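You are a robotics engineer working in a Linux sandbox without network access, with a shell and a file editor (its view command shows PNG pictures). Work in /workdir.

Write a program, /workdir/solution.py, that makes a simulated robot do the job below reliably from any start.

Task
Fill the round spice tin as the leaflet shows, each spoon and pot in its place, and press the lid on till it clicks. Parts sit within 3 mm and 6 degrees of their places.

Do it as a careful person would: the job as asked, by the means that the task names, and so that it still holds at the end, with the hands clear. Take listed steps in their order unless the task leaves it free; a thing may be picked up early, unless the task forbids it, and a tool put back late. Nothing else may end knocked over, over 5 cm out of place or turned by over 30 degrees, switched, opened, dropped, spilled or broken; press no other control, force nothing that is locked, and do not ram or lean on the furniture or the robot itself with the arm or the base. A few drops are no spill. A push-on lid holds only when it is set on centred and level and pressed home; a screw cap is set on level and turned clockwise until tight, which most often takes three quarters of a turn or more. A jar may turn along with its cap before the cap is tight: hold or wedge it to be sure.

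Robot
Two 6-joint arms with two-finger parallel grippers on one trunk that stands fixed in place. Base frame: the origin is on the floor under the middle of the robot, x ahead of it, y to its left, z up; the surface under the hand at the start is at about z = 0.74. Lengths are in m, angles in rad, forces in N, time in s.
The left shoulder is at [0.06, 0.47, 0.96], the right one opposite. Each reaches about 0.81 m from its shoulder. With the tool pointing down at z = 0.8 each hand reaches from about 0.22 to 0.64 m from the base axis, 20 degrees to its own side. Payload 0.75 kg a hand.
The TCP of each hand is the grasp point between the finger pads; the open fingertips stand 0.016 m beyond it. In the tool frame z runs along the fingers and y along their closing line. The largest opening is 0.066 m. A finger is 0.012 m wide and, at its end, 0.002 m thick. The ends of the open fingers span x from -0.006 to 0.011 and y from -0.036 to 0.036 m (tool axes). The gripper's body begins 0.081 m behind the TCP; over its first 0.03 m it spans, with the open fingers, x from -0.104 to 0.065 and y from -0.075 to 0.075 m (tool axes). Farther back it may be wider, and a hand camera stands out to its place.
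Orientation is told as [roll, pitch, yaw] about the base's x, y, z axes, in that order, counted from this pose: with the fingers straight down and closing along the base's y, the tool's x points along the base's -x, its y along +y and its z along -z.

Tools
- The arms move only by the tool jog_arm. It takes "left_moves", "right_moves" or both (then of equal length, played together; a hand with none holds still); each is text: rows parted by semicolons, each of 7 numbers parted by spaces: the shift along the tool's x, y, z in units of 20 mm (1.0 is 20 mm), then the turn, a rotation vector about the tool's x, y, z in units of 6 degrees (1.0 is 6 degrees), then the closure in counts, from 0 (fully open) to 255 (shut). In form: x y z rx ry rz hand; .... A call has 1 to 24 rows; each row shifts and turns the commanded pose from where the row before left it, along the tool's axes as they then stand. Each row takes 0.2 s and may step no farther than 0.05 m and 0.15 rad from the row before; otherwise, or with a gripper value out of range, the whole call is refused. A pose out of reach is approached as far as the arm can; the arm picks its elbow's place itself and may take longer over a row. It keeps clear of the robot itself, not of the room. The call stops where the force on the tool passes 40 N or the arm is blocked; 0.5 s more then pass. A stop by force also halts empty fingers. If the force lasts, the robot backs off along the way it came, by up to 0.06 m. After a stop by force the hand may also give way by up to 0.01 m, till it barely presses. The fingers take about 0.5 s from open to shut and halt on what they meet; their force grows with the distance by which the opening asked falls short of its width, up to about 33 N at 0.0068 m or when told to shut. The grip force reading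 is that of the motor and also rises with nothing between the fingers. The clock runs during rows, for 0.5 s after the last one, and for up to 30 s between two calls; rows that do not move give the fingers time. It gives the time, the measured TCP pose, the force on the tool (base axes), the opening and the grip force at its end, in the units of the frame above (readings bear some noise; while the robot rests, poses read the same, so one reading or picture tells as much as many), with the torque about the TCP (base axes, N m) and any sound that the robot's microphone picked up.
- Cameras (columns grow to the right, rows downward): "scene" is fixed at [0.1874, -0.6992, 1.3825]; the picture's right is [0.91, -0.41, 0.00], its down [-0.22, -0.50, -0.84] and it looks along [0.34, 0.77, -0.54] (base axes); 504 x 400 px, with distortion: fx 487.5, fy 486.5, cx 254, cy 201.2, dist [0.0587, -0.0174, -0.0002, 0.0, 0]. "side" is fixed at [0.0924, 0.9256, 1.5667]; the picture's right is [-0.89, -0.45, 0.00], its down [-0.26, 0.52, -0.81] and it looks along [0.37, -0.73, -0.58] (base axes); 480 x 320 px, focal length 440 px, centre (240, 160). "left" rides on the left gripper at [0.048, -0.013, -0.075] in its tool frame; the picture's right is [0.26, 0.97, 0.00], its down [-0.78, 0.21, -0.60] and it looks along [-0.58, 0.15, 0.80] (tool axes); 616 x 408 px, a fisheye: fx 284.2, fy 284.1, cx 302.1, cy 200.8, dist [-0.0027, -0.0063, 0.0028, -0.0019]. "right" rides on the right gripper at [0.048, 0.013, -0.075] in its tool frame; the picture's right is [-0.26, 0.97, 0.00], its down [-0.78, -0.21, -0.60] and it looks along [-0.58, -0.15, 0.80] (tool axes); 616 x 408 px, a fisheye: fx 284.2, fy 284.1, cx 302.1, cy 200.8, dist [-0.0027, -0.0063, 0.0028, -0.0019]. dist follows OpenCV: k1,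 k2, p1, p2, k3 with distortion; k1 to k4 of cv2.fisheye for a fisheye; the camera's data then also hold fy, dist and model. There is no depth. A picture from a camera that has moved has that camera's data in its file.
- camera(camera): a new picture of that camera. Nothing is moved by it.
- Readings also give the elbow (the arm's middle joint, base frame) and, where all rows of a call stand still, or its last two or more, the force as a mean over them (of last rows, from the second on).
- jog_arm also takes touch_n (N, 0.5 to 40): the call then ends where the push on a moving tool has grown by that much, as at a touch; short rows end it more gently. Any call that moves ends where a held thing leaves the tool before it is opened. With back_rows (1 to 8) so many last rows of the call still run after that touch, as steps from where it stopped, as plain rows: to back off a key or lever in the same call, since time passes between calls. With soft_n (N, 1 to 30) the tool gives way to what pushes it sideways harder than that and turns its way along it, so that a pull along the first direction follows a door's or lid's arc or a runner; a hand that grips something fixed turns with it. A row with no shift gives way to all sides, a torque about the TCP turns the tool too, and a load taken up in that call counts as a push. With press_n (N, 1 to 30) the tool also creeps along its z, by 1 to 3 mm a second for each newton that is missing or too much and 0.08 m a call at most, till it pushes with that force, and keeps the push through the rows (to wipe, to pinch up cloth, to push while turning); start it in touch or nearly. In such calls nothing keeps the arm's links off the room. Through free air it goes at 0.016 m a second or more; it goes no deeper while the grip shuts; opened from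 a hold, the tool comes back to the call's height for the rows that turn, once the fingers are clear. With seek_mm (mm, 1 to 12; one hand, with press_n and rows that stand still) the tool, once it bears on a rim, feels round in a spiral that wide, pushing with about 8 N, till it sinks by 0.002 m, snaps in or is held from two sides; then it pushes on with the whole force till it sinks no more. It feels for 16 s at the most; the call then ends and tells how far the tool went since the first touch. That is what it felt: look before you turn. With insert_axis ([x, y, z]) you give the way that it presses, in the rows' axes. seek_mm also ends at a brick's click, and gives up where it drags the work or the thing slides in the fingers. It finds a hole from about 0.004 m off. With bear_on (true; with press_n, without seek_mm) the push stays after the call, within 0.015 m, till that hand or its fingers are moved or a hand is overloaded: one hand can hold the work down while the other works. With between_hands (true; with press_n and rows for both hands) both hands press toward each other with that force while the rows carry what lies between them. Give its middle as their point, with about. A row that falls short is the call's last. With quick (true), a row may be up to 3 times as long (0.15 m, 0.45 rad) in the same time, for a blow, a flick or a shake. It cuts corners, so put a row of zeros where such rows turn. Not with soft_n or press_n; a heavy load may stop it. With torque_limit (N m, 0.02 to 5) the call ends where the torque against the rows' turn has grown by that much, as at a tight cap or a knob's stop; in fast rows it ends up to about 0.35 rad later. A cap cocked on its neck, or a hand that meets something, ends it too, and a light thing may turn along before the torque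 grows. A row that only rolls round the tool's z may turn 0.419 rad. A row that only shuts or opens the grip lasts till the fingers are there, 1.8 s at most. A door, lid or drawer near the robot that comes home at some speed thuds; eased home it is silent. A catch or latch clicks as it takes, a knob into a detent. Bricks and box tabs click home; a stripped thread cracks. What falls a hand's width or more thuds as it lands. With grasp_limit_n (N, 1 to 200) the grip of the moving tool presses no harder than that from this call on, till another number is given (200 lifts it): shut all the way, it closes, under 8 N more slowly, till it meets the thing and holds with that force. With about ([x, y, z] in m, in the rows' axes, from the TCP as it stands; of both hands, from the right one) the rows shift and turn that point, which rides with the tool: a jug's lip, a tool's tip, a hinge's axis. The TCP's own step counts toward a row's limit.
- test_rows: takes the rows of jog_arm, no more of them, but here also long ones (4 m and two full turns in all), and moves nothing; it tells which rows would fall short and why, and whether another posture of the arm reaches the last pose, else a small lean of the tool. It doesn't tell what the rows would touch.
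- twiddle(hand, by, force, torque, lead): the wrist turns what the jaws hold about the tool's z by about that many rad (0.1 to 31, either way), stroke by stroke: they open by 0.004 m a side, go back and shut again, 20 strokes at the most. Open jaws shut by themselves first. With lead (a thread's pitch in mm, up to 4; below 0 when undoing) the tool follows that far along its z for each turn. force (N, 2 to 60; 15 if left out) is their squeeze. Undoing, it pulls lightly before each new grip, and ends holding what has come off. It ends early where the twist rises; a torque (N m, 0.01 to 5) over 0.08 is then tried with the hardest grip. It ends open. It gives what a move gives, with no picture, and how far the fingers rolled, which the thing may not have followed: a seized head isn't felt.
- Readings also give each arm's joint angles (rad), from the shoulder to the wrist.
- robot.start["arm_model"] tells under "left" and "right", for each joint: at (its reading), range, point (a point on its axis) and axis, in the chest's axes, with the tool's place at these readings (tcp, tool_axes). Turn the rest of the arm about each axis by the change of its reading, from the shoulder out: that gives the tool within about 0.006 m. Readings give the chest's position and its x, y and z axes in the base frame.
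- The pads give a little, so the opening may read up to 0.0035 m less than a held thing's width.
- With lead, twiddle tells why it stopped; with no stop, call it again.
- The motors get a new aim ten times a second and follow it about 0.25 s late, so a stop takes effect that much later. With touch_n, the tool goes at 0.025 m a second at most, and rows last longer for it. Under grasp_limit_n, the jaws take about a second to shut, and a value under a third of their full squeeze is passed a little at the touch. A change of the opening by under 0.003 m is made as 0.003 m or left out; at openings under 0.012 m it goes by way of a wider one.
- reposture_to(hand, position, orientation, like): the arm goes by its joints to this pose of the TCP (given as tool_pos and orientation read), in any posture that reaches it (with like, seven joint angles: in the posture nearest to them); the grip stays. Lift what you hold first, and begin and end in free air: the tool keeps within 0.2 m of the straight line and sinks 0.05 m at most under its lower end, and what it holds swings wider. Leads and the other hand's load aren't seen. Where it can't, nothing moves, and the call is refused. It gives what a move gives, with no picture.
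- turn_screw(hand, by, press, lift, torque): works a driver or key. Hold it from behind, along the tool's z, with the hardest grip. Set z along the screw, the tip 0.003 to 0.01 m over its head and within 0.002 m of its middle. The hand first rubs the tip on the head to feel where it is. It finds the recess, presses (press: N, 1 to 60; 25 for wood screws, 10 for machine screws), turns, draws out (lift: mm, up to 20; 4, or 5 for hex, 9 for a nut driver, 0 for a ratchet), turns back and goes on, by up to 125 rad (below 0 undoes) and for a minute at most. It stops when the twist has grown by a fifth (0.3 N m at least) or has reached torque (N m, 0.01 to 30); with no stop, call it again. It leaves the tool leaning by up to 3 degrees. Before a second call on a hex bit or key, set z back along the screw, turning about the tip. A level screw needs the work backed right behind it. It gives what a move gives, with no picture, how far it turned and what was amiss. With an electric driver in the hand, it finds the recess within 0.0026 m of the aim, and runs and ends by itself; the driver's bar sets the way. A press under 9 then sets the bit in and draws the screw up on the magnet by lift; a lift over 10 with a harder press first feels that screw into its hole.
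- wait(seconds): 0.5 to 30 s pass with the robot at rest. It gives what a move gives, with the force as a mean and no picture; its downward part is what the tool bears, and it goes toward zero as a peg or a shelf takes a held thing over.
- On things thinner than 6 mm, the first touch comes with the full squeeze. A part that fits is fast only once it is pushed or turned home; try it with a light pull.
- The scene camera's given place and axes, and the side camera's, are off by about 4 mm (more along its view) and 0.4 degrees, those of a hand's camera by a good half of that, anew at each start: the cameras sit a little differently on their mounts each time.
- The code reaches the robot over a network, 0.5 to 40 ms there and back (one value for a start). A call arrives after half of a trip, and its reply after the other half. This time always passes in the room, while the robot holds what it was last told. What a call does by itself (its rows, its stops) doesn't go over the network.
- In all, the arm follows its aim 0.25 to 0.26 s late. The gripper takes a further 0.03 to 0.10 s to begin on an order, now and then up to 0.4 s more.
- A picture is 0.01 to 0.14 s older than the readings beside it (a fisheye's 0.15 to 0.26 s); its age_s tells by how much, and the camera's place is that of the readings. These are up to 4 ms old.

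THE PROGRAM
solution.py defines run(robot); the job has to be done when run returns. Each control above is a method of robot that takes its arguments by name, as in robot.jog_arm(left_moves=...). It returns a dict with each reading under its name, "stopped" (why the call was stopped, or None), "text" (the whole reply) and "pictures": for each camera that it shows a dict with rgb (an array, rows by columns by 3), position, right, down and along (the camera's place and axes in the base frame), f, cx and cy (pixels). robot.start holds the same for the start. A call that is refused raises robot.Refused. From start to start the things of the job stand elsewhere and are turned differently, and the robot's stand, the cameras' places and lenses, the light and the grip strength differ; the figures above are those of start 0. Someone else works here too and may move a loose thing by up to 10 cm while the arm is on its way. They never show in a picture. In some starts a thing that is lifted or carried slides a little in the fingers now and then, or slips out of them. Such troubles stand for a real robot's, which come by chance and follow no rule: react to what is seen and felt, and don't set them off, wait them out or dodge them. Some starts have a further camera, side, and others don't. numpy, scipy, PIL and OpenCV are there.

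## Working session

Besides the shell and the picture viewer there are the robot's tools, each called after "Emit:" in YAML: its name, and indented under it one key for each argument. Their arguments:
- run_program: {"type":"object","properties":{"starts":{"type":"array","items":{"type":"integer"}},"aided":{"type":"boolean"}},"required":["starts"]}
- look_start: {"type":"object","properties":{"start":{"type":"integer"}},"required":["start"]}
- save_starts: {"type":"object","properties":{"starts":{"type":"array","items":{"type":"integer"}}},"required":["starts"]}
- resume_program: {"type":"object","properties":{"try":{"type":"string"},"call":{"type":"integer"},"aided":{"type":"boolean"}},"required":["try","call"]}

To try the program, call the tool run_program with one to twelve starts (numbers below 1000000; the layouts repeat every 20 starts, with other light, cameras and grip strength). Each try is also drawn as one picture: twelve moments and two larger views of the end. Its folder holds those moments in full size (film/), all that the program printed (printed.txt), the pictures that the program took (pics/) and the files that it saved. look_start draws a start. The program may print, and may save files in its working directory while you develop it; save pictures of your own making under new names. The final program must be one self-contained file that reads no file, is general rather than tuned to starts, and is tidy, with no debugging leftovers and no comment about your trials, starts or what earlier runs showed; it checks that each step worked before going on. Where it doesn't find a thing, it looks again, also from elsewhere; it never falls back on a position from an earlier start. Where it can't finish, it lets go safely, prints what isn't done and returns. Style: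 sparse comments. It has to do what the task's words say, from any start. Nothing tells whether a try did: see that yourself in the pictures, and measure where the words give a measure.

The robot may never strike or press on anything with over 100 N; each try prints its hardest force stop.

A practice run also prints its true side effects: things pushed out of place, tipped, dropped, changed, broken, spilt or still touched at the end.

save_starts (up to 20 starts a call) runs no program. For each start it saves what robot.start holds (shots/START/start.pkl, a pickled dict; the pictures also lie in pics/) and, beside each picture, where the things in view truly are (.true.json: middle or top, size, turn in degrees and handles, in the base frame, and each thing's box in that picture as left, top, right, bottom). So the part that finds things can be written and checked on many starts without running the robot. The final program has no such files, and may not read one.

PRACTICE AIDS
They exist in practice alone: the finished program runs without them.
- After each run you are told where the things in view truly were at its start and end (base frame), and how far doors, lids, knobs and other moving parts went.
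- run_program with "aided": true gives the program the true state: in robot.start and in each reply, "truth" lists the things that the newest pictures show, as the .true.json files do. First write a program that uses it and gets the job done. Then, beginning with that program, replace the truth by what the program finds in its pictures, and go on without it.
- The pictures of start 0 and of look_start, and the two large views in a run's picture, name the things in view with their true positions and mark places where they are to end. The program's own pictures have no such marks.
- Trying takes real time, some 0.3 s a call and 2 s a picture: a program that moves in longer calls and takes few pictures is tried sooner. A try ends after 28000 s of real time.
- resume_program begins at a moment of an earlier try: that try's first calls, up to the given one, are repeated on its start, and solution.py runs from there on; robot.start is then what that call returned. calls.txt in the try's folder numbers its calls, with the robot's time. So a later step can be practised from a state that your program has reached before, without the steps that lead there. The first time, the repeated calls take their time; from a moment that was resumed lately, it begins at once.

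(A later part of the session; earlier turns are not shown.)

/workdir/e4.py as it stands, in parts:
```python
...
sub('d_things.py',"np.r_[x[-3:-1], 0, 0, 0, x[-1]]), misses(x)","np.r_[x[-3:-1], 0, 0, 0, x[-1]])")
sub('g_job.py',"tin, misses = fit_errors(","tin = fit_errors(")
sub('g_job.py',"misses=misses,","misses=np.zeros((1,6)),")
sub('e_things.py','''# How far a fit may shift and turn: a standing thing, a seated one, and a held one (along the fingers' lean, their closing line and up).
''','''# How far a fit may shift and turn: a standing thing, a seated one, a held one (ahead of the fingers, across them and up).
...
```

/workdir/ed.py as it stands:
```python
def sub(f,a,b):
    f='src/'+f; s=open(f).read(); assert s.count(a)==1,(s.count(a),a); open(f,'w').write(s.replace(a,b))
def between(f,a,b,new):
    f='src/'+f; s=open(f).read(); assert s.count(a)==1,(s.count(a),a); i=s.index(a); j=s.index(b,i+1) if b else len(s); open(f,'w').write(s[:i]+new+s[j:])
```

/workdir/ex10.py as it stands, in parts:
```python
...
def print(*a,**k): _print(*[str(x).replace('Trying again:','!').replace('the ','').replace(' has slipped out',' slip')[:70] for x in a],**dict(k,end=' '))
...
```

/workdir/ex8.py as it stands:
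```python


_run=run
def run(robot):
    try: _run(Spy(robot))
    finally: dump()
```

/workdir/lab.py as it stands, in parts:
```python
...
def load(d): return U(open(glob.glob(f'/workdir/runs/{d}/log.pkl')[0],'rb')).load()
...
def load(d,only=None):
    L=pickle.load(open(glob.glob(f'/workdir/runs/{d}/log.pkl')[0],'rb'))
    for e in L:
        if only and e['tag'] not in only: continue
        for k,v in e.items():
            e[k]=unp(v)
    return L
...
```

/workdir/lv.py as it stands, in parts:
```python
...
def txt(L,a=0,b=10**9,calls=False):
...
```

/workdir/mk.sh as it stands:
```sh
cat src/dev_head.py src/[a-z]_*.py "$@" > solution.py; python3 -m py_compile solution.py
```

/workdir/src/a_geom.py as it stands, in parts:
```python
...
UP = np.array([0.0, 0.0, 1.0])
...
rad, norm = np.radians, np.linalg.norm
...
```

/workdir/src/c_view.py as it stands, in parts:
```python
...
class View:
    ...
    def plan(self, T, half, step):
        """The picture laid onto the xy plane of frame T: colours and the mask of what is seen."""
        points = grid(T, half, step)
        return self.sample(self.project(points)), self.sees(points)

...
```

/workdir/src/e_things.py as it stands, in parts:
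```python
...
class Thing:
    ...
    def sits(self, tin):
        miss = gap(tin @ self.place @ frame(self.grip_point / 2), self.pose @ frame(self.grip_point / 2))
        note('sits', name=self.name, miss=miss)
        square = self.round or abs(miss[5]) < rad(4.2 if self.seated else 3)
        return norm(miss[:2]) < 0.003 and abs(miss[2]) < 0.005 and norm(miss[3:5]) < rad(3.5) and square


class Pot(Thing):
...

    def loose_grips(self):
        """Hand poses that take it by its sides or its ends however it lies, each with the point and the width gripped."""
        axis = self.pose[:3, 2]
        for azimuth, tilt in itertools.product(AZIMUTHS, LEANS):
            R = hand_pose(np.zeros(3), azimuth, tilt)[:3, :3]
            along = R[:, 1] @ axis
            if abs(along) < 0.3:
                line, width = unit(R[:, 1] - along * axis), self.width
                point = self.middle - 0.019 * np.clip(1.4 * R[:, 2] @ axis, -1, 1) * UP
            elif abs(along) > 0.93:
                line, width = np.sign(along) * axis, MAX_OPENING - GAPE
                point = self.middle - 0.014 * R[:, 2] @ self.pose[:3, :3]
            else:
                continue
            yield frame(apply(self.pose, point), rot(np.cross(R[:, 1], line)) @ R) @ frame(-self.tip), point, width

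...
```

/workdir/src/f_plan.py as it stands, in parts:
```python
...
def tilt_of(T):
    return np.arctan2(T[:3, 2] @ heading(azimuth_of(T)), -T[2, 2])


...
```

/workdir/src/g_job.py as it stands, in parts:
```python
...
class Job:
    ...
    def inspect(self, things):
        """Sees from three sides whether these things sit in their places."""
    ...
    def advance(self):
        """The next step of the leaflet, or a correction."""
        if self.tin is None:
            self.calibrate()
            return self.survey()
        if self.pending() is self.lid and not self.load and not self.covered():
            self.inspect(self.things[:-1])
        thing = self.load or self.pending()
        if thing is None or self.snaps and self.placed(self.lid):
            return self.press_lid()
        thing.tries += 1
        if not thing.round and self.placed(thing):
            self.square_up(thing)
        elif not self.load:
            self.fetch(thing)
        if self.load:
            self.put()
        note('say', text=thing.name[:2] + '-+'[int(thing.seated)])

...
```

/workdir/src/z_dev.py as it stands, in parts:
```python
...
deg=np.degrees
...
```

View /workdir/runs/041_start90/film.png

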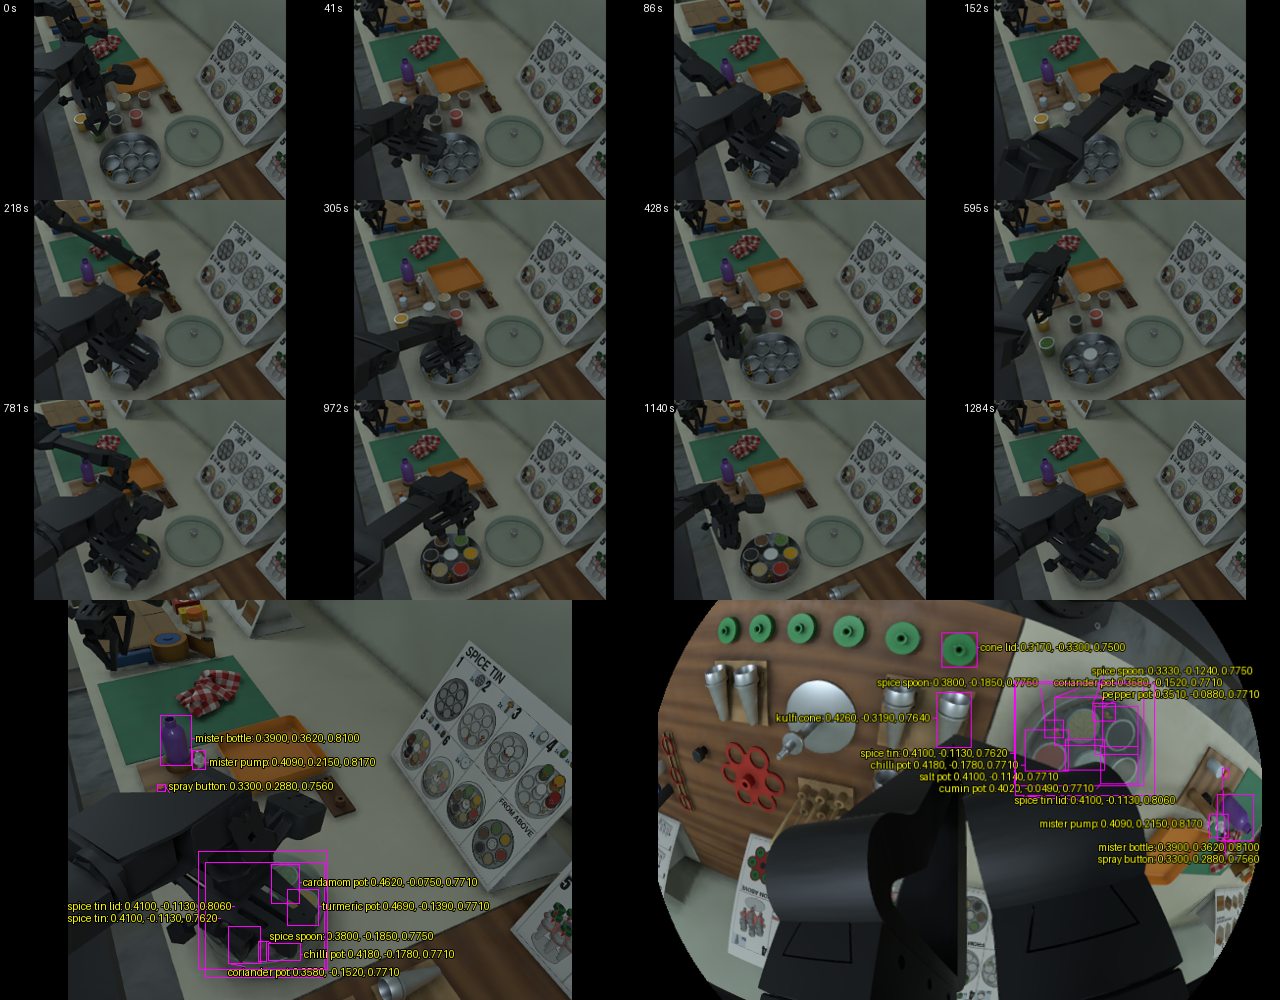

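```bash
cd /workdir && cat > an102.py <<'EOF'
from lv import *
run=sys.argv[1]
L=load(run,['x']); last=None
for e in L:
    if e['tag']=='call' and e['r'].get('truth'):
        tr=e['r']['truth']; tin=[t for t in tr if t['name']=='spice tin']; sp=[t for t in tr if t['name']=='spice spoon']
        if tin and len(sp)==2:
            s=' | '.join('%s y%d t%d'%((1e3*(np.array(t['centre'])-tin[0]['centre'])).round(1),t['yaw']-tin[0]['yaw'],t['tilt']) for t in sorted(sp,key=lambda t:t['centre'][1]))
            if s!=last: print(e['n'],s)
            last=s
    if e['tag']=='say': print('   say',e['text'])
    if e['tag']=='sits' and e['name']=='spoon': print('   sits',(1e3*e['miss'][:3]).round(1),np.degrees(e['miss'][3:]).round(1))
EOF
python3 an102.py 041_start91 | tail -50
```

```text
204 [-47. -62.  13.] y-1 t0 | [-79.   6.  52.] y0 t0
205 [-47. -62.  13.] y-1 t0 | [-78.   5.  52.] y0 t0
210 [-47. -62.  13.] y-1 t0 | [-78.   8.  46.] y1 t2
211 [-47. -62.  13.] y-1 t0 | [-76.   8.  45.] y1 t2
212 [-47. -62.  13.] y-1 t0 | [-76.   8.  46.] y1 t2
213 [-47. -62.  13.] y-1 t0 | [-76.   7.  39.] y1 t2
214 [-47. -62.  13.] y-1 t0 | [-76.   7.  38.] y1 t2
215 [-47. -63.  13.] y-1 t0 | [-75.   7.  30.] y1 t1
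216 [-47. -63.  13.] y-1 t0 | [-75.   7.  30.] y2 t1
220 [-47. -63.  13.] y-1 t0 | [-76.   7.  52.] y1 t1
221 [-47. -63.  13.] y-1 t0 | [-76.   7.  53.] y1 t1
225 [-47. -63.  13.] y-1 t0 | [-77.   7.  49.] y1 t1
226 [-47. -63.  13.] y-1 t0 | [-78.   9.  34.] y1 t0
227 [-47. -63.  13.] y-1 t0 | [-78.   8.  34.] y2 t0
228 [-47. -63.  13.] y-1 t0 | [-76.   5.  36.] y2 t1
229 [-47. -63.  13.] y-1 t0 | [-76.   7.  34.] y2 t1
230 [-47. -63.  13.] y-1 t0 | [-77.   6.  36.] y2 t1
231 [-47. -63.  13.] y-1 t0 | [-78.   7.  34.] y2 t1
232 [-47. -63.  13.] y-1 t0 | [-78.   8.  34.] y2 t0
234 [-47. -63.  13.] y-1 t0 | [-76.   5.  35.] y2 t1
235 [-47. -63.  13.] y-1 t0 | [-78.   7.  34.] y2 t1
236 [-47. -63.  13.] y-1 t0 | [-78.   9.  20.] y1 t1
237 [-47. -63.  13.] y-1 t0 | [-78.   9.  19.] y2 t1
239 [-47. -63.  13.] y-1 t0 | [-77.   9.  19.] y2 t1
241 [-47. -63.  13.] y-1 t0 | [-77.   9.  14.] y2 t1
242 [-47. -63.  13.] y-1 t0 | [-78.   9.  13.] y2 t1
243 [-47. -63.  13.] y-1 t0 | [-77.  10.  13.] y2 t0
   sits [0.2 0.4 1.2] [-0.8 -0.2  1.3]
   say sp+
   say sa+
   say ca+
   say tu+
   say ch-
   say ch+
   say co-
501 [-47. -62.  13.] y-1 t0 | [-77.  10.  13.] y2 t0
   say co+
538 [-47. -62.  13.] y-1 t0 | [-77.   9.  13.] y2 t1
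539 [-47. -62.  13.] y-1 t0 | [-77.   7.  13.] y2 t5
   say pe+
570 [-47. -62.  13.] y-1 t0 | [-77.   7.  13.] y2 t6
571 [-47. -62.  13.] y-1 t0 | [-77.   8.  13.] y2 t6
   say cu+
   sits [-0.   0.2  1.4] [-0.3 -0.7 -1.4]
   sits [-0.  -1.7 -0.5] [3.3 0.3 0.5]
   say li+
635 [-47. -62.  13.] y-1 t0 | [-76.   8.  13.] y2 t6
647 [-47. -61.  13.] y-1 t0 | [-76.   8.  13.] y2 t6
652 [-47. -62.  13.] y-1 t0 | [-77.   7.  13.] y2 t6
653 [-47. -62.  13.] y-1 t0 | [-76.   8.  13.] y2 t6
```

```bash
cd /workdir && cat lv.py | head -60; cat src/f_plan.py
```

```text
# usage: lv.py run [text from to] | [pic i j k ...]
from lab import *
import lab
lab.note=lambda *a,**k:0
def tru(TR,name,T):
    c=apply(T,[0,0,{'spoon':.031,'lid':.032,'spice tin':.022}.get(name,.027)]); t=[t for t in TR if t['name'].endswith(name)]
    if not t: return ''
    t=min(t,key=lambda t:norm(c-t['centre'])); return '| err %s yaw %d tilt %d'%((c-t['centre'])*1e3,t['yaw'],t['tilt'])
def txt(L,a=0,b=10**9,calls=False):
    n=0; TR=[]; np.set_printoptions(precision=1)
    for i,e in enumerate(L):
        t=e['tag']
        if t=='call': n=e['n']
        if t=='call' and e['r'].get('truth'): TR=e['r']['truth']
        if not a<=i<b: continue
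        P=lambda T:'%s yaw %.0f lean %.1f'%(T[:3,3]*1e3,deg(yaw_of(T)),deg(lean_of(T)))
        if t=='call':
            r=e['r']
            if calls or r.get('stopped') or 'sound' in r.get('text','').lower() or 'hear' in r.get('text',''):
                h='left' if 'left_moves' in e['kw'] else 'right'
                print(i,'#',n,e['name'],h,round(r.get('time',0),1),r.get('stopped'),np.array(r.get(h+'_tool_pos',0))*1e3,np.array(r.get(h+'_force',0)),r.get(h+'_opening'),[r[k] for k in r if 'sound' in k])
        elif t=='fit': print(i,'#',n,'fit',e['name'],'%.2f/%d n%d'%(e['share'],e['count'],e['n']),P(e['T']),'d',(e['T'][:3,3]-e['guess'][:3,3])*1e3,tru(TR,e['name'],e['T']))
        elif t=="tin" and (calls or e["share"]<.5): print(i,'#',n,'tin','%.2f/%d'%(e['share'],e['count']),P(e['T']),tru(TR,'spice tin',e['T']))
        elif t=='plan': print(i,'#',n,'PLAN',e['name'],e['h'],'merit %.1f tilt %.0f az %.0f -> %.0f tilt %.0f'%(e['merit'],deg(tilt_of(e['start'])),deg(azimuth_of(e['start'])),deg(azimuth_of(e['end'])),deg(tilt_of(e['end']))))
        elif t=='gripped': print(i,'#',n,'gripped',e['opening'])
        elif t=='down': print(i,'#',n,'down',e['miss']*1e3,'lean %.1f'%deg(e['lean']))
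        elif t=='sits': print(i,'#',n,'SITS',e['name'],e['miss'][:3]*1e3,deg(e['miss'][3:]))
        elif t=='calib': print(i,'#',n,'calib',P(e['tin']),np.abs(e['misses']).mean(0))
        elif t=='search': print(i,'#',n,'SEARCH',e['name'],'%.2f'%e['merit'],P(e['T']),tru(TR,e['name'],e['T']))
        elif t=='msg': print(i,'#',n,'MSG',e['text'])
def pic(L,idx,out='v/a.png',cols=3):
    ims=[]
    for i in idx:
        e=L[i]; v=e['v']
        if e['tag'] in('fit','search'):
            th=[t for t in leaflet() if t.name==e['name']][0]; T=e['T']
            r={'spoon':(77,51),'lid':(308,204)}.get(th.name,(154,102)); im,d=big(v,v.project(apply(T,th.grip_point*(.65 if th.name=='spoon' else 1))),r,308/r[0],.75); O=th.outline(T)
        else: im,d=big(v,s=1,g=.75); T=e.get('T'); O=tin_outline
        if T is not None:
            for p,_,_ in O(apply(inv(T),v.eye)):
                if len(p): d(v.project(apply(T,p)),(255,0,255),1)
        cv2.putText(im,str(i),(5,20),0,.7,(255,255,0),2); ims.append(im)
    mont(ims,out,min(cols,len(ims)))
if __name__=='__main__':
    m=sys.argv[2] if len(sys.argv)>2 else 't'; L=load(sys.argv[1],None if m=='p' else ['x']); a=[int(x) for x in sys.argv[3:]]
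    if m=='p': pic(L,a)
    else: txt(L,*a,calls=m=='c')


# ---------------------------------------------------------------- choosing a grip

# At pose start the hand grips across this width, with the tool's point pad at the thing's point; at pose end it lets go.
Plan = collections.namedtuple("Plan", "merit arm start end pad point width")
TURNS = np.array([hand_pose(np.zeros(3), azimuth, tilt) for azimuth in AZIMUTHS for tilt in LEANS])


@functools.lru_cache
def hand_points(opening):
    """The outside of fingers, rail, camera and body in the tool's frame."""
    fingers = [box(np.linspace(-0.0004 - 0.36 * d, 0.0097 + 0.16 * d, 3),
                   side * (opening / 2 + np.array([0, 0.002 + 0.5 * d])), [0.0153 - d])
               for d in (0, 0.005, 0.01, 0.015, 0.02, 0.028, 0.036, 0.046, 0.058, 0.07) for side in (1, -1)]
    across = np.linspace(-1, 1, 5)
    return np.vstack(fingers + [box([-0.022, 0.022], np.linspace(-0.075, 0.075, 9), [-0.07, -0.105]),
                                box([0.04, 0.065], 0.03 * across, [-0.072, -0.086, -0.1]),
                                box([-0.104, -0.08, -0.055], 0.045 * across, [-0.093, -0.125]),
                                box([-0.045, 0.045], 0.04 * across, [-0.12, -0.15, -0.18, -0.21])])


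class Scene:
    """What the hand has to keep clear of. Beyond the ground that the job's things stand on, anything may stand.

    rest holds the two posts of the spoons' rest, if known. shunned are hand poses that have not worked out.
    """

    def __init__(self, tin, things, rest, ground, shunned=()):
        self.tin, self.shunned = tin, shunned
        self.solids = [(inv(tin), -1, TIN_RADIUS, TIN_HEIGHT + 0.003), (inv(tin), -1, TIN_RADIUS, FLOOR)]
        self.solids += [(inv(tin @ frame(ring)), RING_RADIUS - 0.001, RING_RADIUS + 0.001, RING_HEIGHT) for ring in RINGS]
        self.solids += [(inv(tin @ frame(socket)), -1, 0.008, SOCKET_HEIGHT) for socket in SOCKETS]
        self.solids += [(frame(-post), -1, 0.011, REST_HEIGHT) for post in rest]
        self.solids += [(frame(-spot), -1, 0.022, REST_PLATE) for spot in (np.linspace(*rest, 4) if rest else [])]
        self.solids += [(inv(thing.pose @ frame([x, y, 0])), -1, radius, top)
                        for thing in things if thing.pose is not None for x, y, radius, top in thing.solids]
        self.backs = np.array([solid[0] for solid in self.solids])
        self.sizes = np.array([solid[1:] for solid in self.solids]).T[..., None]
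        hull = cv2.convexHull(np.array(ground, np.float32)[:, :2].copy())[:, 0]
        self.normals = unit((np.roll(hull, -1, 0) - hull) @ [[0, -1], [1, 0]])
        self.bounds = (self.normals * hull).sum(1)

    def clearance(self, points, inside):
        """The tin is hollow only to a hand that works inside; its wall is thickened outward so that no finger straddles it."""
        p, (inner, outer, top) = self.backs[:, :3, :3] @ points.T + self.backs[:, :3, 3:], self.sizes.copy()
        if inside:
            inner[0], outer[0] = TIN_RADIUS - 0.002, TIN_RADIUS + 0.008
        r = np.hypot(p[:, 0], p[:, 1])
        return min(points[:, 2].min() - TABLE, np.max([r - outer, inner - r, p[:, 2] - top, -p[:, 2]], 0).min())

    def room(self, spot):
        """The radius of the free circle about a spot of the table."""
        beyond = (self.normals @ spot[:2] - self.bounds).max()
        gaps = [norm(apply(inv(back), top / 2 * UP)[:2] - spot[:2]) - outer for back, _, outer, top in self.solids]
        return min(0.02 - beyond, *gaps)

    def trespass(self, points):
        outside = (points[:, :2] @ self.normals.T - self.bounds).max(1)
        return np.minimum(outside, TABLE + 0.16 - points[:, 2]).clip(0).max()

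    def merit(self, arm, T, hand):
        slack = min(arm.slack(T), arm.slack(shifted(T, 0.035 * UP))) if abs(T[2, 1]) < 0.2 else 0
        if slack < 0.012:
            return -np.inf
        points, inside = apply(T, hand), norm((T - self.tin)[:2, 3]) < TIN_RADIUS
        clearance = self.clearance(points, inside)
        if clearance < -0.002:
            return -np.inf
        aside = abs(wrap(azimuth_of(T) - arm.bearing(T[:3, 3])))
        stretch = inside * max(arm.bend + 0.75 - arm.joints_for(T)[2], 0)
        failures = sum(np.exp(-norm(gap(T, U) / np.repeat([0.03, 0.5], 3)) ** 2) for U in self.shunned)
        return -(3 * np.exp(-clearance / 0.004) + 3.5 * np.exp(-slack / 0.04) + 8 * stretch + 4 * failures
                 + self.trespass(points) / 0.03 + 0.05 * aside + 3 * max(aside - rad(110), 0))


def azimuth_of(T):
    return np.arctan2(-T[0, 1], T[1, 1])


def tilt_of(T):
    return np.arctan2(T[:3, 2] @ heading(azimuth_of(T)), -T[2, 2])


def carry_path(arm, start, end, height):
    """From over the start to over the end, in an arc about the shoulder."""
    ends = []
    for T in (arm.raised(start, height), arm.raised(end, height)):
        bearing = arm.bearing(T[:3, 3])
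        ends.append([bearing, norm(T[:2, 3] - arm.shoulder[:2]), T[2, 3], wrap(azimuth_of(T) - bearing), tilt_of(T)])
    return [arm.raised(hand_pose(np.r_[arm.shoulder[:2], z] + reach * heading(bearing), bearing + aside, tilt), z)
            for bearing, reach, z, aside, tilt in np.linspace(*ends, 9)]


def passable(arm, path):
    return min(arm.slack(T) for T in path) > 0 and np.abs(np.diff([arm.joints_for(T) for T in path], axis=0)).max() < 0.7


def best_grip(arms, scene, thing, goal):
    """The arm and the grip that suit both the thing's place and the goal."""
    wide, narrow = hand_points(thing.width + GAPE), hand_points(thing.release)
    release, options = shifted(goal, thing.drop * UP), []
    for arm in arms:
        for tilt in TILTS if stands(thing.pose) else rad(np.arange(-48, 76, 4)):
            grips = [(azimuth, thing.grip(azimuth, tilt)) for azimuth in AZIMUTHS]
            here = [(scene.merit(arm, thing.pose @ grip, wide) - thing.grip_cost(a, tilt), a - thing.spin(a), thing.pose @ grip)
                    for a, grip in grips]
            here = [option for option in here if option[0] > -np.inf]
            there = [(scene.merit(arm, release @ grip, narrow), b, release @ grip) for b, grip in grips if here]
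            options += [(first + second - thing.turn_cost(b - a), arm, start, end)
                        for first, a, start in here for second, b, end in there if second > -np.inf]
    for merit, arm, start, end in sorted(options, key=lambda option: -option[0])[:300]:
        if passable(arm, carry_path(arm, start, end, start[2, 3] + 0.08)):
            note('plan', name=thing.name, h=arm.name, merit=merit, start=start, end=end)
            return Plan(merit, arm, start, end, thing.pad, thing.grip_point, thing.width)
    return None


def free_spots(arms, scene):
    """Roomy spots of the table that both arms reach, with their merits."""
    spots = box(np.arange(0.27, 0.55, 0.01), np.arange(-0.2, 0.205, 0.01), [TABLE])
    rooms = np.array([scene.room(spot) for spot in spots])
    merits = 30 * rooms.clip(0, 0.075) - 9 * np.max([norm(spots[:, :2] - arm.shoulder[:2], axis=1) for arm in arms], 0)
    chosen = []
    for k in np.argsort(-merits):
        if rooms[k] > 0.038 and all(norm(spots[k] - spot) > 0.045 for _, spot in chosen):
            chosen.append((merits[k], spots[k]))
    return chosen[:8]


def ease(scene, arm, T, width):
    hand = hand_points(width + GAPE)
    merit = scene.merit(arm, T, hand)
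    return merit - 0.6 * tilt_of(T) ** 2 - (scene.trespass(apply(T, hand)) / 0.03) ** 2 if merit > -np.inf else merit


def loose_plans(arms, scene, thing):
    """The ways to take a thing however it lies, best first."""
    plans = (Plan(2 * ease(scene, arm, T, width), arm, T, None, thing.tip, point, width)
             for arm in arms for T, point, width in thing.loose_grips())
    return sorted((plan for plan in plans if plan.merit > -np.inf), key=lambda plan: -plan.merit)


def carries(scene, plan):
    return (ease(scene, plan.arm, plan.end, plan.width) > -np.inf
            and passable(plan.arm, carry_path(plan.arm, plan.start, plan.end, max(plan.start[2, 3], plan.end[2, 3]) + 0.08)))


def best_relay(arms, scene, pot):
    """A way to stand a pot on a free spot, or else to lay it there with its top toward where a hand can come from."""
    starts, options = loose_plans(arms, scene, pot), []
    for worth, spot in free_spots(arms, scene):
        poses = frame(spot + 0.03 * UP) @ TURNS @ frame(-pot.tip)
        ends = {arm: np.array([ease(scene, arm, T, pot.width) for T in poses]) for arm in arms}
        after = np.max(list(ends.values()), 0).reshape(len(AZIMUTHS), -1)[:, np.searchsorted(LEANS, rad(-33))].clip(-15)
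        for plan in starts:
            turned = (TURNS @ inv(plan.start) @ pot.pose)[:, :3, :3]
            lean = np.arccos(turned[:, 2, 2].clip(-1, 1))
            way = np.round(np.arctan2(turned[:, 1, 2], turned[:, 0, 2]) / AZIMUTHS[1]).astype(int)
            slant = np.abs(lean - rad(90))
            cost = np.select([lean < rad(30), slant < rad(20)], [10 * lean, 12 + 5 * slant - 2 * after[way]], np.inf)
            totals = worth + plan.merit + ends[plan.arm] - cost
            options += [(totals[k], plan, turned[k], spot) for k in np.argsort(-totals)[:6] if totals[k] > -np.inf]
    for _, plan, R, spot in sorted(options, key=lambda option: -option[0])[:1000]:
        laid = shifted(pot.resting(R, spot), 0.0015 * UP)
        plan = plan._replace(end=laid @ inv(pot.pose) @ plan.start)
        if scene.room(laid[:3, 3]) > 0.008 and carries(scene, plan):
            note('plan', name='relay', h=plan.arm.name, merit=_, start=plan.start, end=plan.end)
            return plan
    return None


def best_prop(arms, scene, spoon):
    """A way to lay a spoon across the tin's middle ring, with its bowl raised toward where a hand can come from."""
    options = []
    for plan in loose_plans(arms, scene, spoon)[:20]:
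        for R in (TURNS @ inv(plan.start) @ spoon.pose)[:, :3, :3]:
            way, amiss = np.arctan2(R[1, 2], R[0, 2]), abs(lean_of(R) - rad(73))
            if amiss < rad(26):
                height = max(RING_HEIGHT + 0.004, FLOOR + 0.005 + 0.041 * R[2, 2])
                neck = scene.tin[:3, 3] + RING_RADIUS * heading(way) + height * UP
                end = frame(neck - 0.041 * R[:, 2], R) @ inv(spoon.pose) @ plan.start
                merit = plan.merit + ease(scene, plan.arm, end, plan.width) - 6 * amiss
                if scene.clearance(np.array([neck + 0.016 * R[:, 2] + 0.005 * UP]), True) > 0.004:
                    options.append(plan._replace(merit=merit, end=end))
    for plan in sorted(options, key=lambda plan: -plan.merit):
        if plan.merit > -np.inf and carries(scene, plan):
            note('plan', name='prop', h=plan.arm.name, merit=plan.merit, start=plan.start, end=plan.end)
            return plan
    return None


def best_pinch(arms, scene, spoon, goal):
    """A grip with the fingertips on a spoon's bowl, as low as the pots allow, that turns it like the goal."""
    hand, plans = hand_points(spoon.width + GAPE), []
    for arm, height, flip, tilt in itertools.product(arms, (0.05, 0.053, 0.056), (0, np.pi), TILTS[:10]):
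        T = goal @ hand_pose(height * UP, flip, tilt) @ frame(-FINGERTIP)
        plans.append(Plan(scene.merit(arm, T, hand) - 6 * tilt - 250 * height, arm, T, T, FINGERTIP, height * UP, spoon.width))
    plan = max(plans, key=lambda plan: plan.merit)
    note('plan', name='square %.0f' % (1e3 * plan.point[2]), h=plan.arm.name, merit=plan.merit, start=plan.start, end=plan.start)
    return plan if plan.merit > -np.inf else None


def best_turn(arm, scene, thing, held, goal):
    """The held thing's turn about its axis, from the goal's, that suits the hand best, or None."""
    hand, options = hand_points(thing.release), []
    for turn in AZIMUTHS:
        T = goal @ upright(thing.drop * UP, turn) @ inv(held)
        options.append((scene.merit(arm, T, hand) - thing.turn_cost(turn), turn, T))
    for merit, turn, T in sorted(options, key=lambda option: -option[0]):
        if merit > -np.inf and passable(arm, carry_path(arm, arm.pose, T, T[2, 3] + 0.08)):
            note('msg', text='turn %.0f merit %.1f az %.0f' % (deg(turn), merit, deg(azimuth_of(T))))
            return turn
    return None


def hand_for(arm, held, goal, usual):
    """The hand's pose that has the held thing's foot at the goal, as upright as the reach allows."""
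    turn = gap(usual, goal @ inv(held))[3:]
    for share in (1, 0.7, 0.4, 0):
        R = rot(share * turn) @ usual[:3, :3]
        T = frame(goal[:3, 3] - R @ held[:3, 3], R)
        if arm.slack(T) > min(0.05, arm.slack(usual) - 0.015):
            return T
    raise Trouble("the place is out of reach")


def arm_points(arm, q):
    elbow, wrist, _ = arm.links(q)
    return np.vstack([apply(arm.pose_at(q), hand_points(arm.opening)), np.linspace(elbow, wrist, 8)])


def best_watch(arm, other, tin, point):
    """A pose that shows a point in the tin across the other hand's line of sight, or None."""
    busy, options = arm_points(other, other.q), []
    for way, aside, reach in itertools.product(AZIMUTHS, rad([0, -40, 40, -80, 80]), (0.17, 0.2, 0.23)):
        eye = point + reach * (1.2 * UP - heading(way))
        T = hand_pose(np.zeros(3), way + aside, np.arctan2(np.cos(aside), 1.2) - rad(10))
        T = shifted(T, eye - (T @ arm.mount)[:3, 3])
        across = abs(np.sin(way - azimuth_of(other.pose)))
        if (across > 0.5 and arm.slack(T) > 0.03 and norm(T[:2, 3]) > 0.27
                and abs(wrap(way + aside - arm.bearing(eye))) < rad(115)
                and over_wall(apply(inv(tin), [point]), apply(inv(tin), eye))[0]
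                and cdist(np.linspace(point, eye, 20), busy).min() > 0.018):
            options.append((across - 4 * reach - 0.1 * abs(aside), T))
    for _, T in sorted(options, key=lambda option: -option[0]):
        if all(cdist(arm_points(arm, q), busy).min() > 0.06 for q in np.linspace(arm.joints_for(T), arm.q, 6)):
            return T
    return None
```

```bash
cd /workdir && cat > an103.py <<'EOF'
from lv import *
run=sys.argv[1]; a,b=int(sys.argv[2]),int(sys.argv[3])
L=load(run,['x']); idx=[i for i,e in enumerate(L) if e['tag']=='call' and a<=e['n']<=b]
txt(L,idx[0],idx[-1]+4,calls=True)
for i in idx:
    e=L[i]
    if e['r'].get('truth'):
        tr=e['r']['truth']; tin=[t for t in tr if t['name']=='spice tin']
        if tin: print(e['n'],[( (1e3*(np.array(t['centre'])-tin[0]['centre'])).round(0).tolist(),t['tilt']) for t in tr if t['name'] in(sys.argv[4]+' pot','spice spoon')])
EOF
python3 an103.py 041_start91 527 543 pepper
```

```text
743 # 527 camera right 0 None 0.0 0 None []
744 # 527 tin 0.62/68 [ 391.4 -106.2  739.8] yaw -97 lean 0.5 | err [ 3.3  3.  -0.2] yaw -97 tilt 0
745 # 527 fit pepper pot 0.79/88 n45 [339.5 -68.9 772.7] yaw -27 lean 0.5 d [-0.8  3.2  4.1] | err [ 2.7  3.1 -1.3] yaw 51 tilt 1
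746 # 528 jog_arm left 895.8 None [335.5 -74.1 817.8] [-2.9  3.5  1.6] 0.0486 []
747 # 529 jog_arm left 896.7 None [335.8 -74.2 815. ] [-6.8 10.8  1.7] 0.0486 []
748 # 530 jog_arm left 897.7 None [339.2 -76.4 823.9] [  6.1 -12.   -3.8] 0.0486 []
749 # 531 jog_arm left 898.6 None [337.9 -76.  823.2] [-1.7  2.9  0.7] 0.0486 []
750 # 532 jog_arm left 899.6 None [336.4 -75.8 821.3] [-2.3  3.5  0.7] 0.0486 []
751 # 533 jog_arm left 900.6 None [332.8 -76.6 819.8] [-1.9  3.9  0.8] 0.0486 []
752 # 534 jog_arm left 901.5 None [335.4 -76.6 817.7] [-1.9  4.2  1.9] 0.0486 []
753 # 535 jog_arm left 903.4 None [334.9 -76.4 802.6] [-6.3 12.8  4.2] 0.0486 []
754 # 536 wait right 904.4 None [ 324.1 -335.3 1045.1] [ 1.2  1.5 -0.9] 0.0567 []
755 # 537 camera right 0 None 0.0 0 None []
756 # 537 tin 0.50/47 [ 391.4 -106.4  739.9] yaw -97 lean 0.6 | err [ 3.3  2.8 -0.1] yaw -97 tilt 0
757 # 537 fit pepper pot 0.80/89 n45 [339.3 -68.4 744.2] yaw -27 lean 1.9 d [-0.3  0.1  0.2] | err [ 2.7  3.  -0.8] yaw 51 tilt 3
758 # 537 down [-0.8 -0.5  1.4] lean 1.8
759 # 538 jog_arm left 906.4 None [335.5 -77.9 802.3] [-0.4  2.   1.6] 0.0567 []
760 # 539 jog_arm left 908.3 None [335.9 -79.1 841.9] [ 3.  -5.8 -2.9] 0.0567 []
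761 # 540 wait right 909.3 None [ 323.9 -335.3 1045.4] [ 1.2 -0.1 -0.4] 0.0567 []
762 # 541 camera right 0 None 0.0 0 None []
763 # 541 tin 0.68/70 [ 391.6 -106.2  739.7] yaw -97 lean 0.7 | err [ 3.6  3.  -0.3] yaw -97 tilt 0
764 # 541 fit pepper pot 0.71/80 n8 [339.3 -68.2 743.3] yaw -26 lean 0.6 d [-2.2 -2.2  1. ] | err [ 2.5  3.  -0.7] yaw 51 tilt 0
765 # 541 SITS pepper pot [-0.5 -0.9  1. ] [ 0.5  1.  70.5]
767 # 541 PLAN cumin pot left merit -1.5 tilt 40 az 30 -> -97 tilt 40
768 # 542 jog_arm left 915.5 None [549.9 135.2 944. ] [-1.9  1.4  1.5] 0.0606 []
769 # 543 jog_arm left 917.6 None [551.7 140.6 832.6] [-2.3  2.2  3. ] 0.0606 []
770 # 544 wait right 918.6 None [ 323.8 -335.4 1045.8] [0.5 0.9 0. ] 0.0567 []
771 # 545 camera right 0 None 0.0 0 None []
772 # 545 fit cumin pot 0.74/83 n8 [553.5 143.4 738.6] yaw -0 lean 0.1 d [-1.5  0.6 -1.4] | err [-1.5  6.3 -1.4] yaw 84 tilt 0
527 [([-51.0, 37.0, 39.0], 1), ([-47.0, -62.0, 13.0], 0), ([-77.0, 10.0, 13.0], 0)]
528 [([-52.0, 39.0, 25.0], 1), ([-47.0, -62.0, 13.0], 0), ([-77.0, 10.0, 13.0], 0)]
529 [([-52.0, 39.0, 22.0], 2), ([-47.0, -62.0, 13.0], 0), ([-77.0, 10.0, 13.0], 0)]
530 [([-49.0, 36.0, 31.0], 0), ([-47.0, -62.0, 13.0], 0), ([-77.0, 10.0, 13.0], 0)]
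531 [([-50.0, 37.0, 30.0], 1), ([-47.0, -62.0, 13.0], 0), ([-77.0, 10.0, 13.0], 0)]
532 [([-50.0, 38.0, 29.0], 3), ([-47.0, -62.0, 13.0], 0), ([-77.0, 10.0, 13.0], 0)]
533 [([-54.0, 37.0, 27.0], 2), ([-47.0, -62.0, 13.0], 0), ([-77.0, 10.0, 13.0], 0)]
534 [([-51.0, 37.0, 25.0], 3), ([-47.0, -62.0, 13.0], 0), ([-77.0, 10.0, 13.0], 0)]
535 [([-52.0, 37.0, 10.0], 3), ([-47.0, -62.0, 13.0], 0), ([-77.0, 10.0, 13.0], 0)]
536 [([-52.0, 37.0, 10.0], 3), ([-47.0, -62.0, 13.0], 0), ([-77.0, 10.0, 13.0], 0)]
537 [([-52.0, 37.0, 10.0], 3), ([-47.0, -62.0, 13.0], 0), ([-77.0, 10.0, 13.0], 0)]
538 [([-51.0, 38.0, 9.0], 0), ([-47.0, -62.0, 13.0], 0), ([-77.0, 9.0, 13.0], 1)]
539 [([-51.0, 38.0, 9.0], 0), ([-47.0, -62.0, 13.0], 0), ([-77.0, 7.0, 13.0], 5)]
540 [([-51.0, 38.0, 9.0], 0), ([-47.0, -62.0, 13.0], 0), ([-77.0, 7.0, 13.0], 5)]
541 [([-51.0, 38.0, 9.0], 0), ([-47.0, -62.0, 13.0], 0), ([-77.0, 7.0, 13.0], 5)]
542 [([-51.0, 38.0, 9.0], 0), ([-47.0, -62.0, 13.0], 0), ([-77.0, 7.0, 13.0], 5)]
543 [([-51.0, 38.0, 9.0], 0), ([-47.0, -62.0, 13.0], 0), ([-77.0, 7.0, 13.0], 5)]
```

```bash
cd /workdir && cat > an104.py <<'EOF'
from lv import *
run=sys.argv[1]
try: L=load(run,['x'])
except Exception as e: sys.exit()
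tr=None; out=[]; last=None; pots=0; said=''
for i,e in enumerate(L):
    if e['tag']=='call' and e['r'].get('truth'): tr=e['r']['truth']
    if e['tag']=='fit' and e['name']=='spoon': last=e
    if e['tag']=='say' and e['text'][-1]=='+' and e['text'][:2] not in('sp','li'): pots+=1
    if e['tag']=='sits' and e['name']=='spoon' and tr:
        # cameras since the last arm-with-closure call
        nxt=[f for f in L[i+1:i+40] if f['tag'] in('call','say')][:1]
        tin=[t for t in tr if t['name']=='spice tin']; sp=[t for t in tr if t['name']=='spice spoon']
        if not tin or not sp: continue
        s=min(sp,key=lambda t:norm(np.array(t['centre'][:2])-last['T'][:2,3]))
        y=(s['yaw']-tin[0]['yaw']+180)%360-180
        m=e['miss']; bowl=m[:3]+np.cross(m[3:],0.0255*UP)
        tins=0
        for f in L[i::-1]:
            if f['tag']=='call': break
            tins+=f['tag']=='tin'
        if tins>=2: print(run,pots,tins,'%.1f %.1f %.1f'%(1e3*norm(bowl[:2]),np.degrees(norm(m[3:5])),np.degrees(m[5])),s['tilt'],y,'%.2f'%last['share'],last['count'])
EOF
for d in runs/03[2-6]_* runs/041*; do python3 an104.py ${d#runs/}; done > sits.txt; python3 - <<'EOF'
import numpy as np
R=[l.split() for l in open('/workdir/sits.txt')]
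for nm,sel in (('first',lambda r:int(r[1])==0),('late',lambda r:int(r[1])>0)):
    A=np.array([[float(x) for x in r[1:]] for r in R if sel(r)])
    up=A[A[:,5]<=1]
    print(nm,len(A),len(up),'bowl',np.percentile(up[:,2],[50,90,97,100]),'lean',np.percentile(up[:,3],[50,90,97,100]),'yawerr',np.percentile(abs(up[:,4]-up[:,6]),[50,90,97,100]))
for r in R:
    if int(r[6])>1 or float(r[3])>2: print(*r)
EOF
```

```text
first 163 124 bowl [0.6  1.17 1.3  2.  ] lean [0.6 1.1 1.5 2.4] yawerr [0.6   1.47  1.962 2.8  ]
late 88 79 bowl [0.6  1.02 1.3  1.8 ] lean [0.6 1.1 1.2 1.9] yawerr [0.7   3.7   5.432 5.9  ]
032_start58 0 3 4.7 4.5 -1.0 6 -2.0 0.61 82
032_start58 0 3 3.9 4.4 0.8 5 1.0 0.68 99
032_start58 0 3 4.3 3.9 -0.6 5 -1.0 0.68 96
032_start58 0 3 4.5 4.6 -2.4 6 -2.0 0.72 103
032_start59 0 3 4.5 4.9 -2.3 6 -2.0 0.71 92
033_start64 0 3 4.1 3.9 20.3 5 20.0 0.75 101
033_start64 0 3 4.1 5.5 128.4 6 127.0 0.64 84
033_start64 0 3 4.1 4.5 80.9 5 80.0 0.64 87
033_start64 0 3 4.8 4.5 -19.6 6 -18.0 0.63 83
033_start64 0 3 5.0 4.9 -2.6 7 -1.0 0.62 82
033_start64 0 3 3.8 3.8 -2.0 4 -2.0 0.74 101
033_start64 7 6 5.0 5.1 -0.0 6 -1.0 0.64 57
033_start65 0 3 4.8 4.9 -12.9 6 -12.0 0.64 84
033_start65 0 3 4.1 4.2 -0.1 5 1.0 0.71 99
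033_start66 0 3 5.1 5.1 -1.3 6 0.0 0.62 79
034_start63 0 2 5.0 7.0 89.0 6 88.0 0.69 77
034_start63 0 3 4.3 4.4 6.1 6 5.0 0.67 91
034_start63 0 2 5.9 6.0 14.8 6 5.0 0.51 43
034_start63 7 6 5.1 4.9 -0.1 7 -3.0 0.55 63
034_start63 7 2 5.3 5.5 -2.8 7 -3.0 0.49 40
034_start65 0 3 3.6 3.6 20.6 4 20.0 0.64 85
034_start65 0 2 4.5 4.6 22.5 4 20.0 0.64 54
034_start66 0 3 4.3 4.1 -43.0 5 -42.0 0.62 90
034_start66 0 2 4.3 4.4 -43.4 5 -42.0 0.58 52
034_start66 0 3 3.8 6.9 175.5 6 174.0 0.60 94
034_start66 0 2 4.2 7.3 175.3 6 174.0 0.62 67
034_start66 0 3 4.8 6.3 138.7 6 138.0 0.64 87
034_start66 0 2 4.4 6.1 138.5 6 138.0 0.54 56
034_start66 0 3 4.2 4.7 98.3 5 100.0 0.61 82
034_start66 0 2 3.3 3.3 99.3 5 100.0 0.64 64
034_start66 0 3 3.8 4.2 58.4 5 59.0 0.64 81
034_start66 0 2 4.1 4.4 60.2 5 59.0 0.59 49
035_start74 7 3 3.5 3.8 19.6 6 7.0 0.48 62
035_start74 7 2 4.6 4.7 5.7 6 7.0 0.51 42
035_start74 7 2 4.4 4.6 -2.3 6 -2.0 0.55 46
036_start76 7 6 4.7 5.2 5.4 6 4.0 0.49 42
036_start76 7 2 4.5 5.1 5.2 6 4.0 0.55 47
036_start77 0 3 4.4 4.7 -0.1 6 0.0 0.73 106
036_start77 0 2 4.9 5.1 1.2 6 0.0 0.61 54
036_start78 0 3 3.5 4.3 -67.1 5 -65.0 0.54 79
036_start78 0 2 2.8 2.9 -66.1 5 -65.0 0.62 58
036_start82 0 3 4.0 3.9 1.1 5 0.0 0.60 83
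036_start82 0 2 4.5 4.7 1.3 5 0.0 0.57 54
036_start84 0 3 3.5 3.5 22.8 5 21.0 0.72 97
036_start84 0 2 3.8 4.0 22.2 5 21.0 0.54 45
041_start89 0 3 4.6 4.5 -0.5 6 0.0 0.67 91
041_start89 0 2 4.5 4.5 -6.1 6 0.0 0.41 38
041_start91 7 6 3.2 3.3 0.5 6 2.0 0.48 40
```

```bash
cd /workdir && cat > an105.py <<'EOF'
from lv import *
run=sys.argv[1]
try: L=load(run,['x'])
except Exception: sys.exit()
last=None; pots=0; plan=None; turn=''; st={}
for i,e in enumerate(L):
    if e['tag']=='plan': plan=e
    if e['tag']=='msg' and e['text'].startswith('turn'): turn=e['text']
    if e['tag']=='call' and e['r'].get('truth') and plan is not None and plan['name'].endswith('pot'):
        tr=e['r']['truth']; tin=[t for t in tr if t['name']=='spice tin']; sp=[t for t in tr if t['name']=='spice spoon']
        if tin and len(sp)==2:
            for k,t in enumerate(sorted(sp,key=lambda t:t['centre'][1])):
                now=(t['tilt'],t['yaw']-tin[0]['yaw'])
                if k in st and (now[0]-st[k][0]>=2 or abs(now[1]-st[k][1])>=3):
                    h='left' if 'left_moves' in e['kw'] else 'right'
                    print(run,e['n'],e['name'],'spoon',k,st[k],now,plan['name'],plan['h'],'tilt %.0f'%deg(tilt_of(plan['end'])),turn,'tinyaw',tin[0]['yaw'],'op',e['r'].get(h+'_opening'),'z',e['r'].get(h+'_tool_pos',[0,0,0])[2])
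                st[k]=now
    elif e['tag']=='call' and plan is not None and not plan['name'].endswith('pot'): st={}
EOF
for d in runs/03[2-6]_* runs/041*; do python3 an105.py ${d#runs/}; done
```

```text
033_start64 676 jog_arm spoon 1 (0, -1.0) (5, -1.0) salt pot right tilt 36 turn 180 merit -0.5 az 141 tinyaw -97.0 op 0.0486 z 0.793
034_start63 996 jog_arm spoon 1 (0, -2.0) (4, -3.0) pepper pot right tilt 36 turn 170 merit -3.1 az 135 tinyaw -76.0 op 0.0486 z 0.7986
035_start73 638 jog_arm spoon 0 (2, -1.0) (5, -2.0) coriander pot left tilt 36 turn 130 merit -5.2 az -55 tinyaw -86.0 op 0.0489 z 0.8281
036_start76 486 jog_arm spoon 0 (0, 0.0) (3, 0.0) coriander pot right tilt 24 turn 240 merit -3.0 az 158 tinyaw -95.0 op 0.0484 z 0.8284
036_start76 533 jog_arm spoon 1 (0, 0.0) (6, 1.0) coriander pot right tilt 24 turn 240 merit -3.0 az 158 tinyaw -95.0 op 0.0484 z 0.8581
036_start76 664 jog_arm spoon 1 (5, 1.0) (6, 5.0) pepper pot left tilt 24 turn 80 merit -2.8 az -74 tinyaw -95.0 op 0.0568 z 0.794
036_start82 497 jog_arm spoon 1 (0, 1.0) (2, 2.0) coriander pot right tilt 24 turn 150 merit -3.3 az 159 tinyaw -90.0 op 0.0485 z 0.7934
041_start91 539 jog_arm spoon 1 (1, 2.0) (5, 2.0) pepper pot left tilt 16 turn 70 merit -2.3 az -77 tinyaw -97.0 op 0.0567 z 0.8419
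```

```bash
cd /workdir && python3 - <<'EOF'
from ed import *
sub('e_things.py','''        square = self.round or abs(miss[5]) < rad(4.2 if self.seated else 3)
        return norm(miss[:2]) < 0.003 and abs(miss[2]) < 0.005 and norm(miss[3:5]) < rad(3.5) and square
''','''        return norm(miss[:2]) < 0.003 and abs(miss[2]) < 0.005 and self.straight(miss[3:])

    def straight(self, turn):
        return norm(turn[:2]) < rad(3.5)
''')
sub('e_things.py','''    def loose_grips(self):
        """Hand poses that take its bowl''','''    def straight(self, turn):
        """It must stand on its foot, not lean on its socket. Once it sits, a doubtful turn is no reason to touch it again."""
        return norm(turn[:2]) < rad(2.4) and abs(turn[2]) < rad(4.2 if self.seated else 3)

    def loose_grips(self):
        """Hand poses that take its bowl''')
sub('g_job.py','''            self.inspect(self.things[:-1])
''','''            self.inspect(self.things[2:-1])
            self.inspect(self.things[:2])
''')
EOF
sh mk.sh ex8.py
```

```text
(no output)
```

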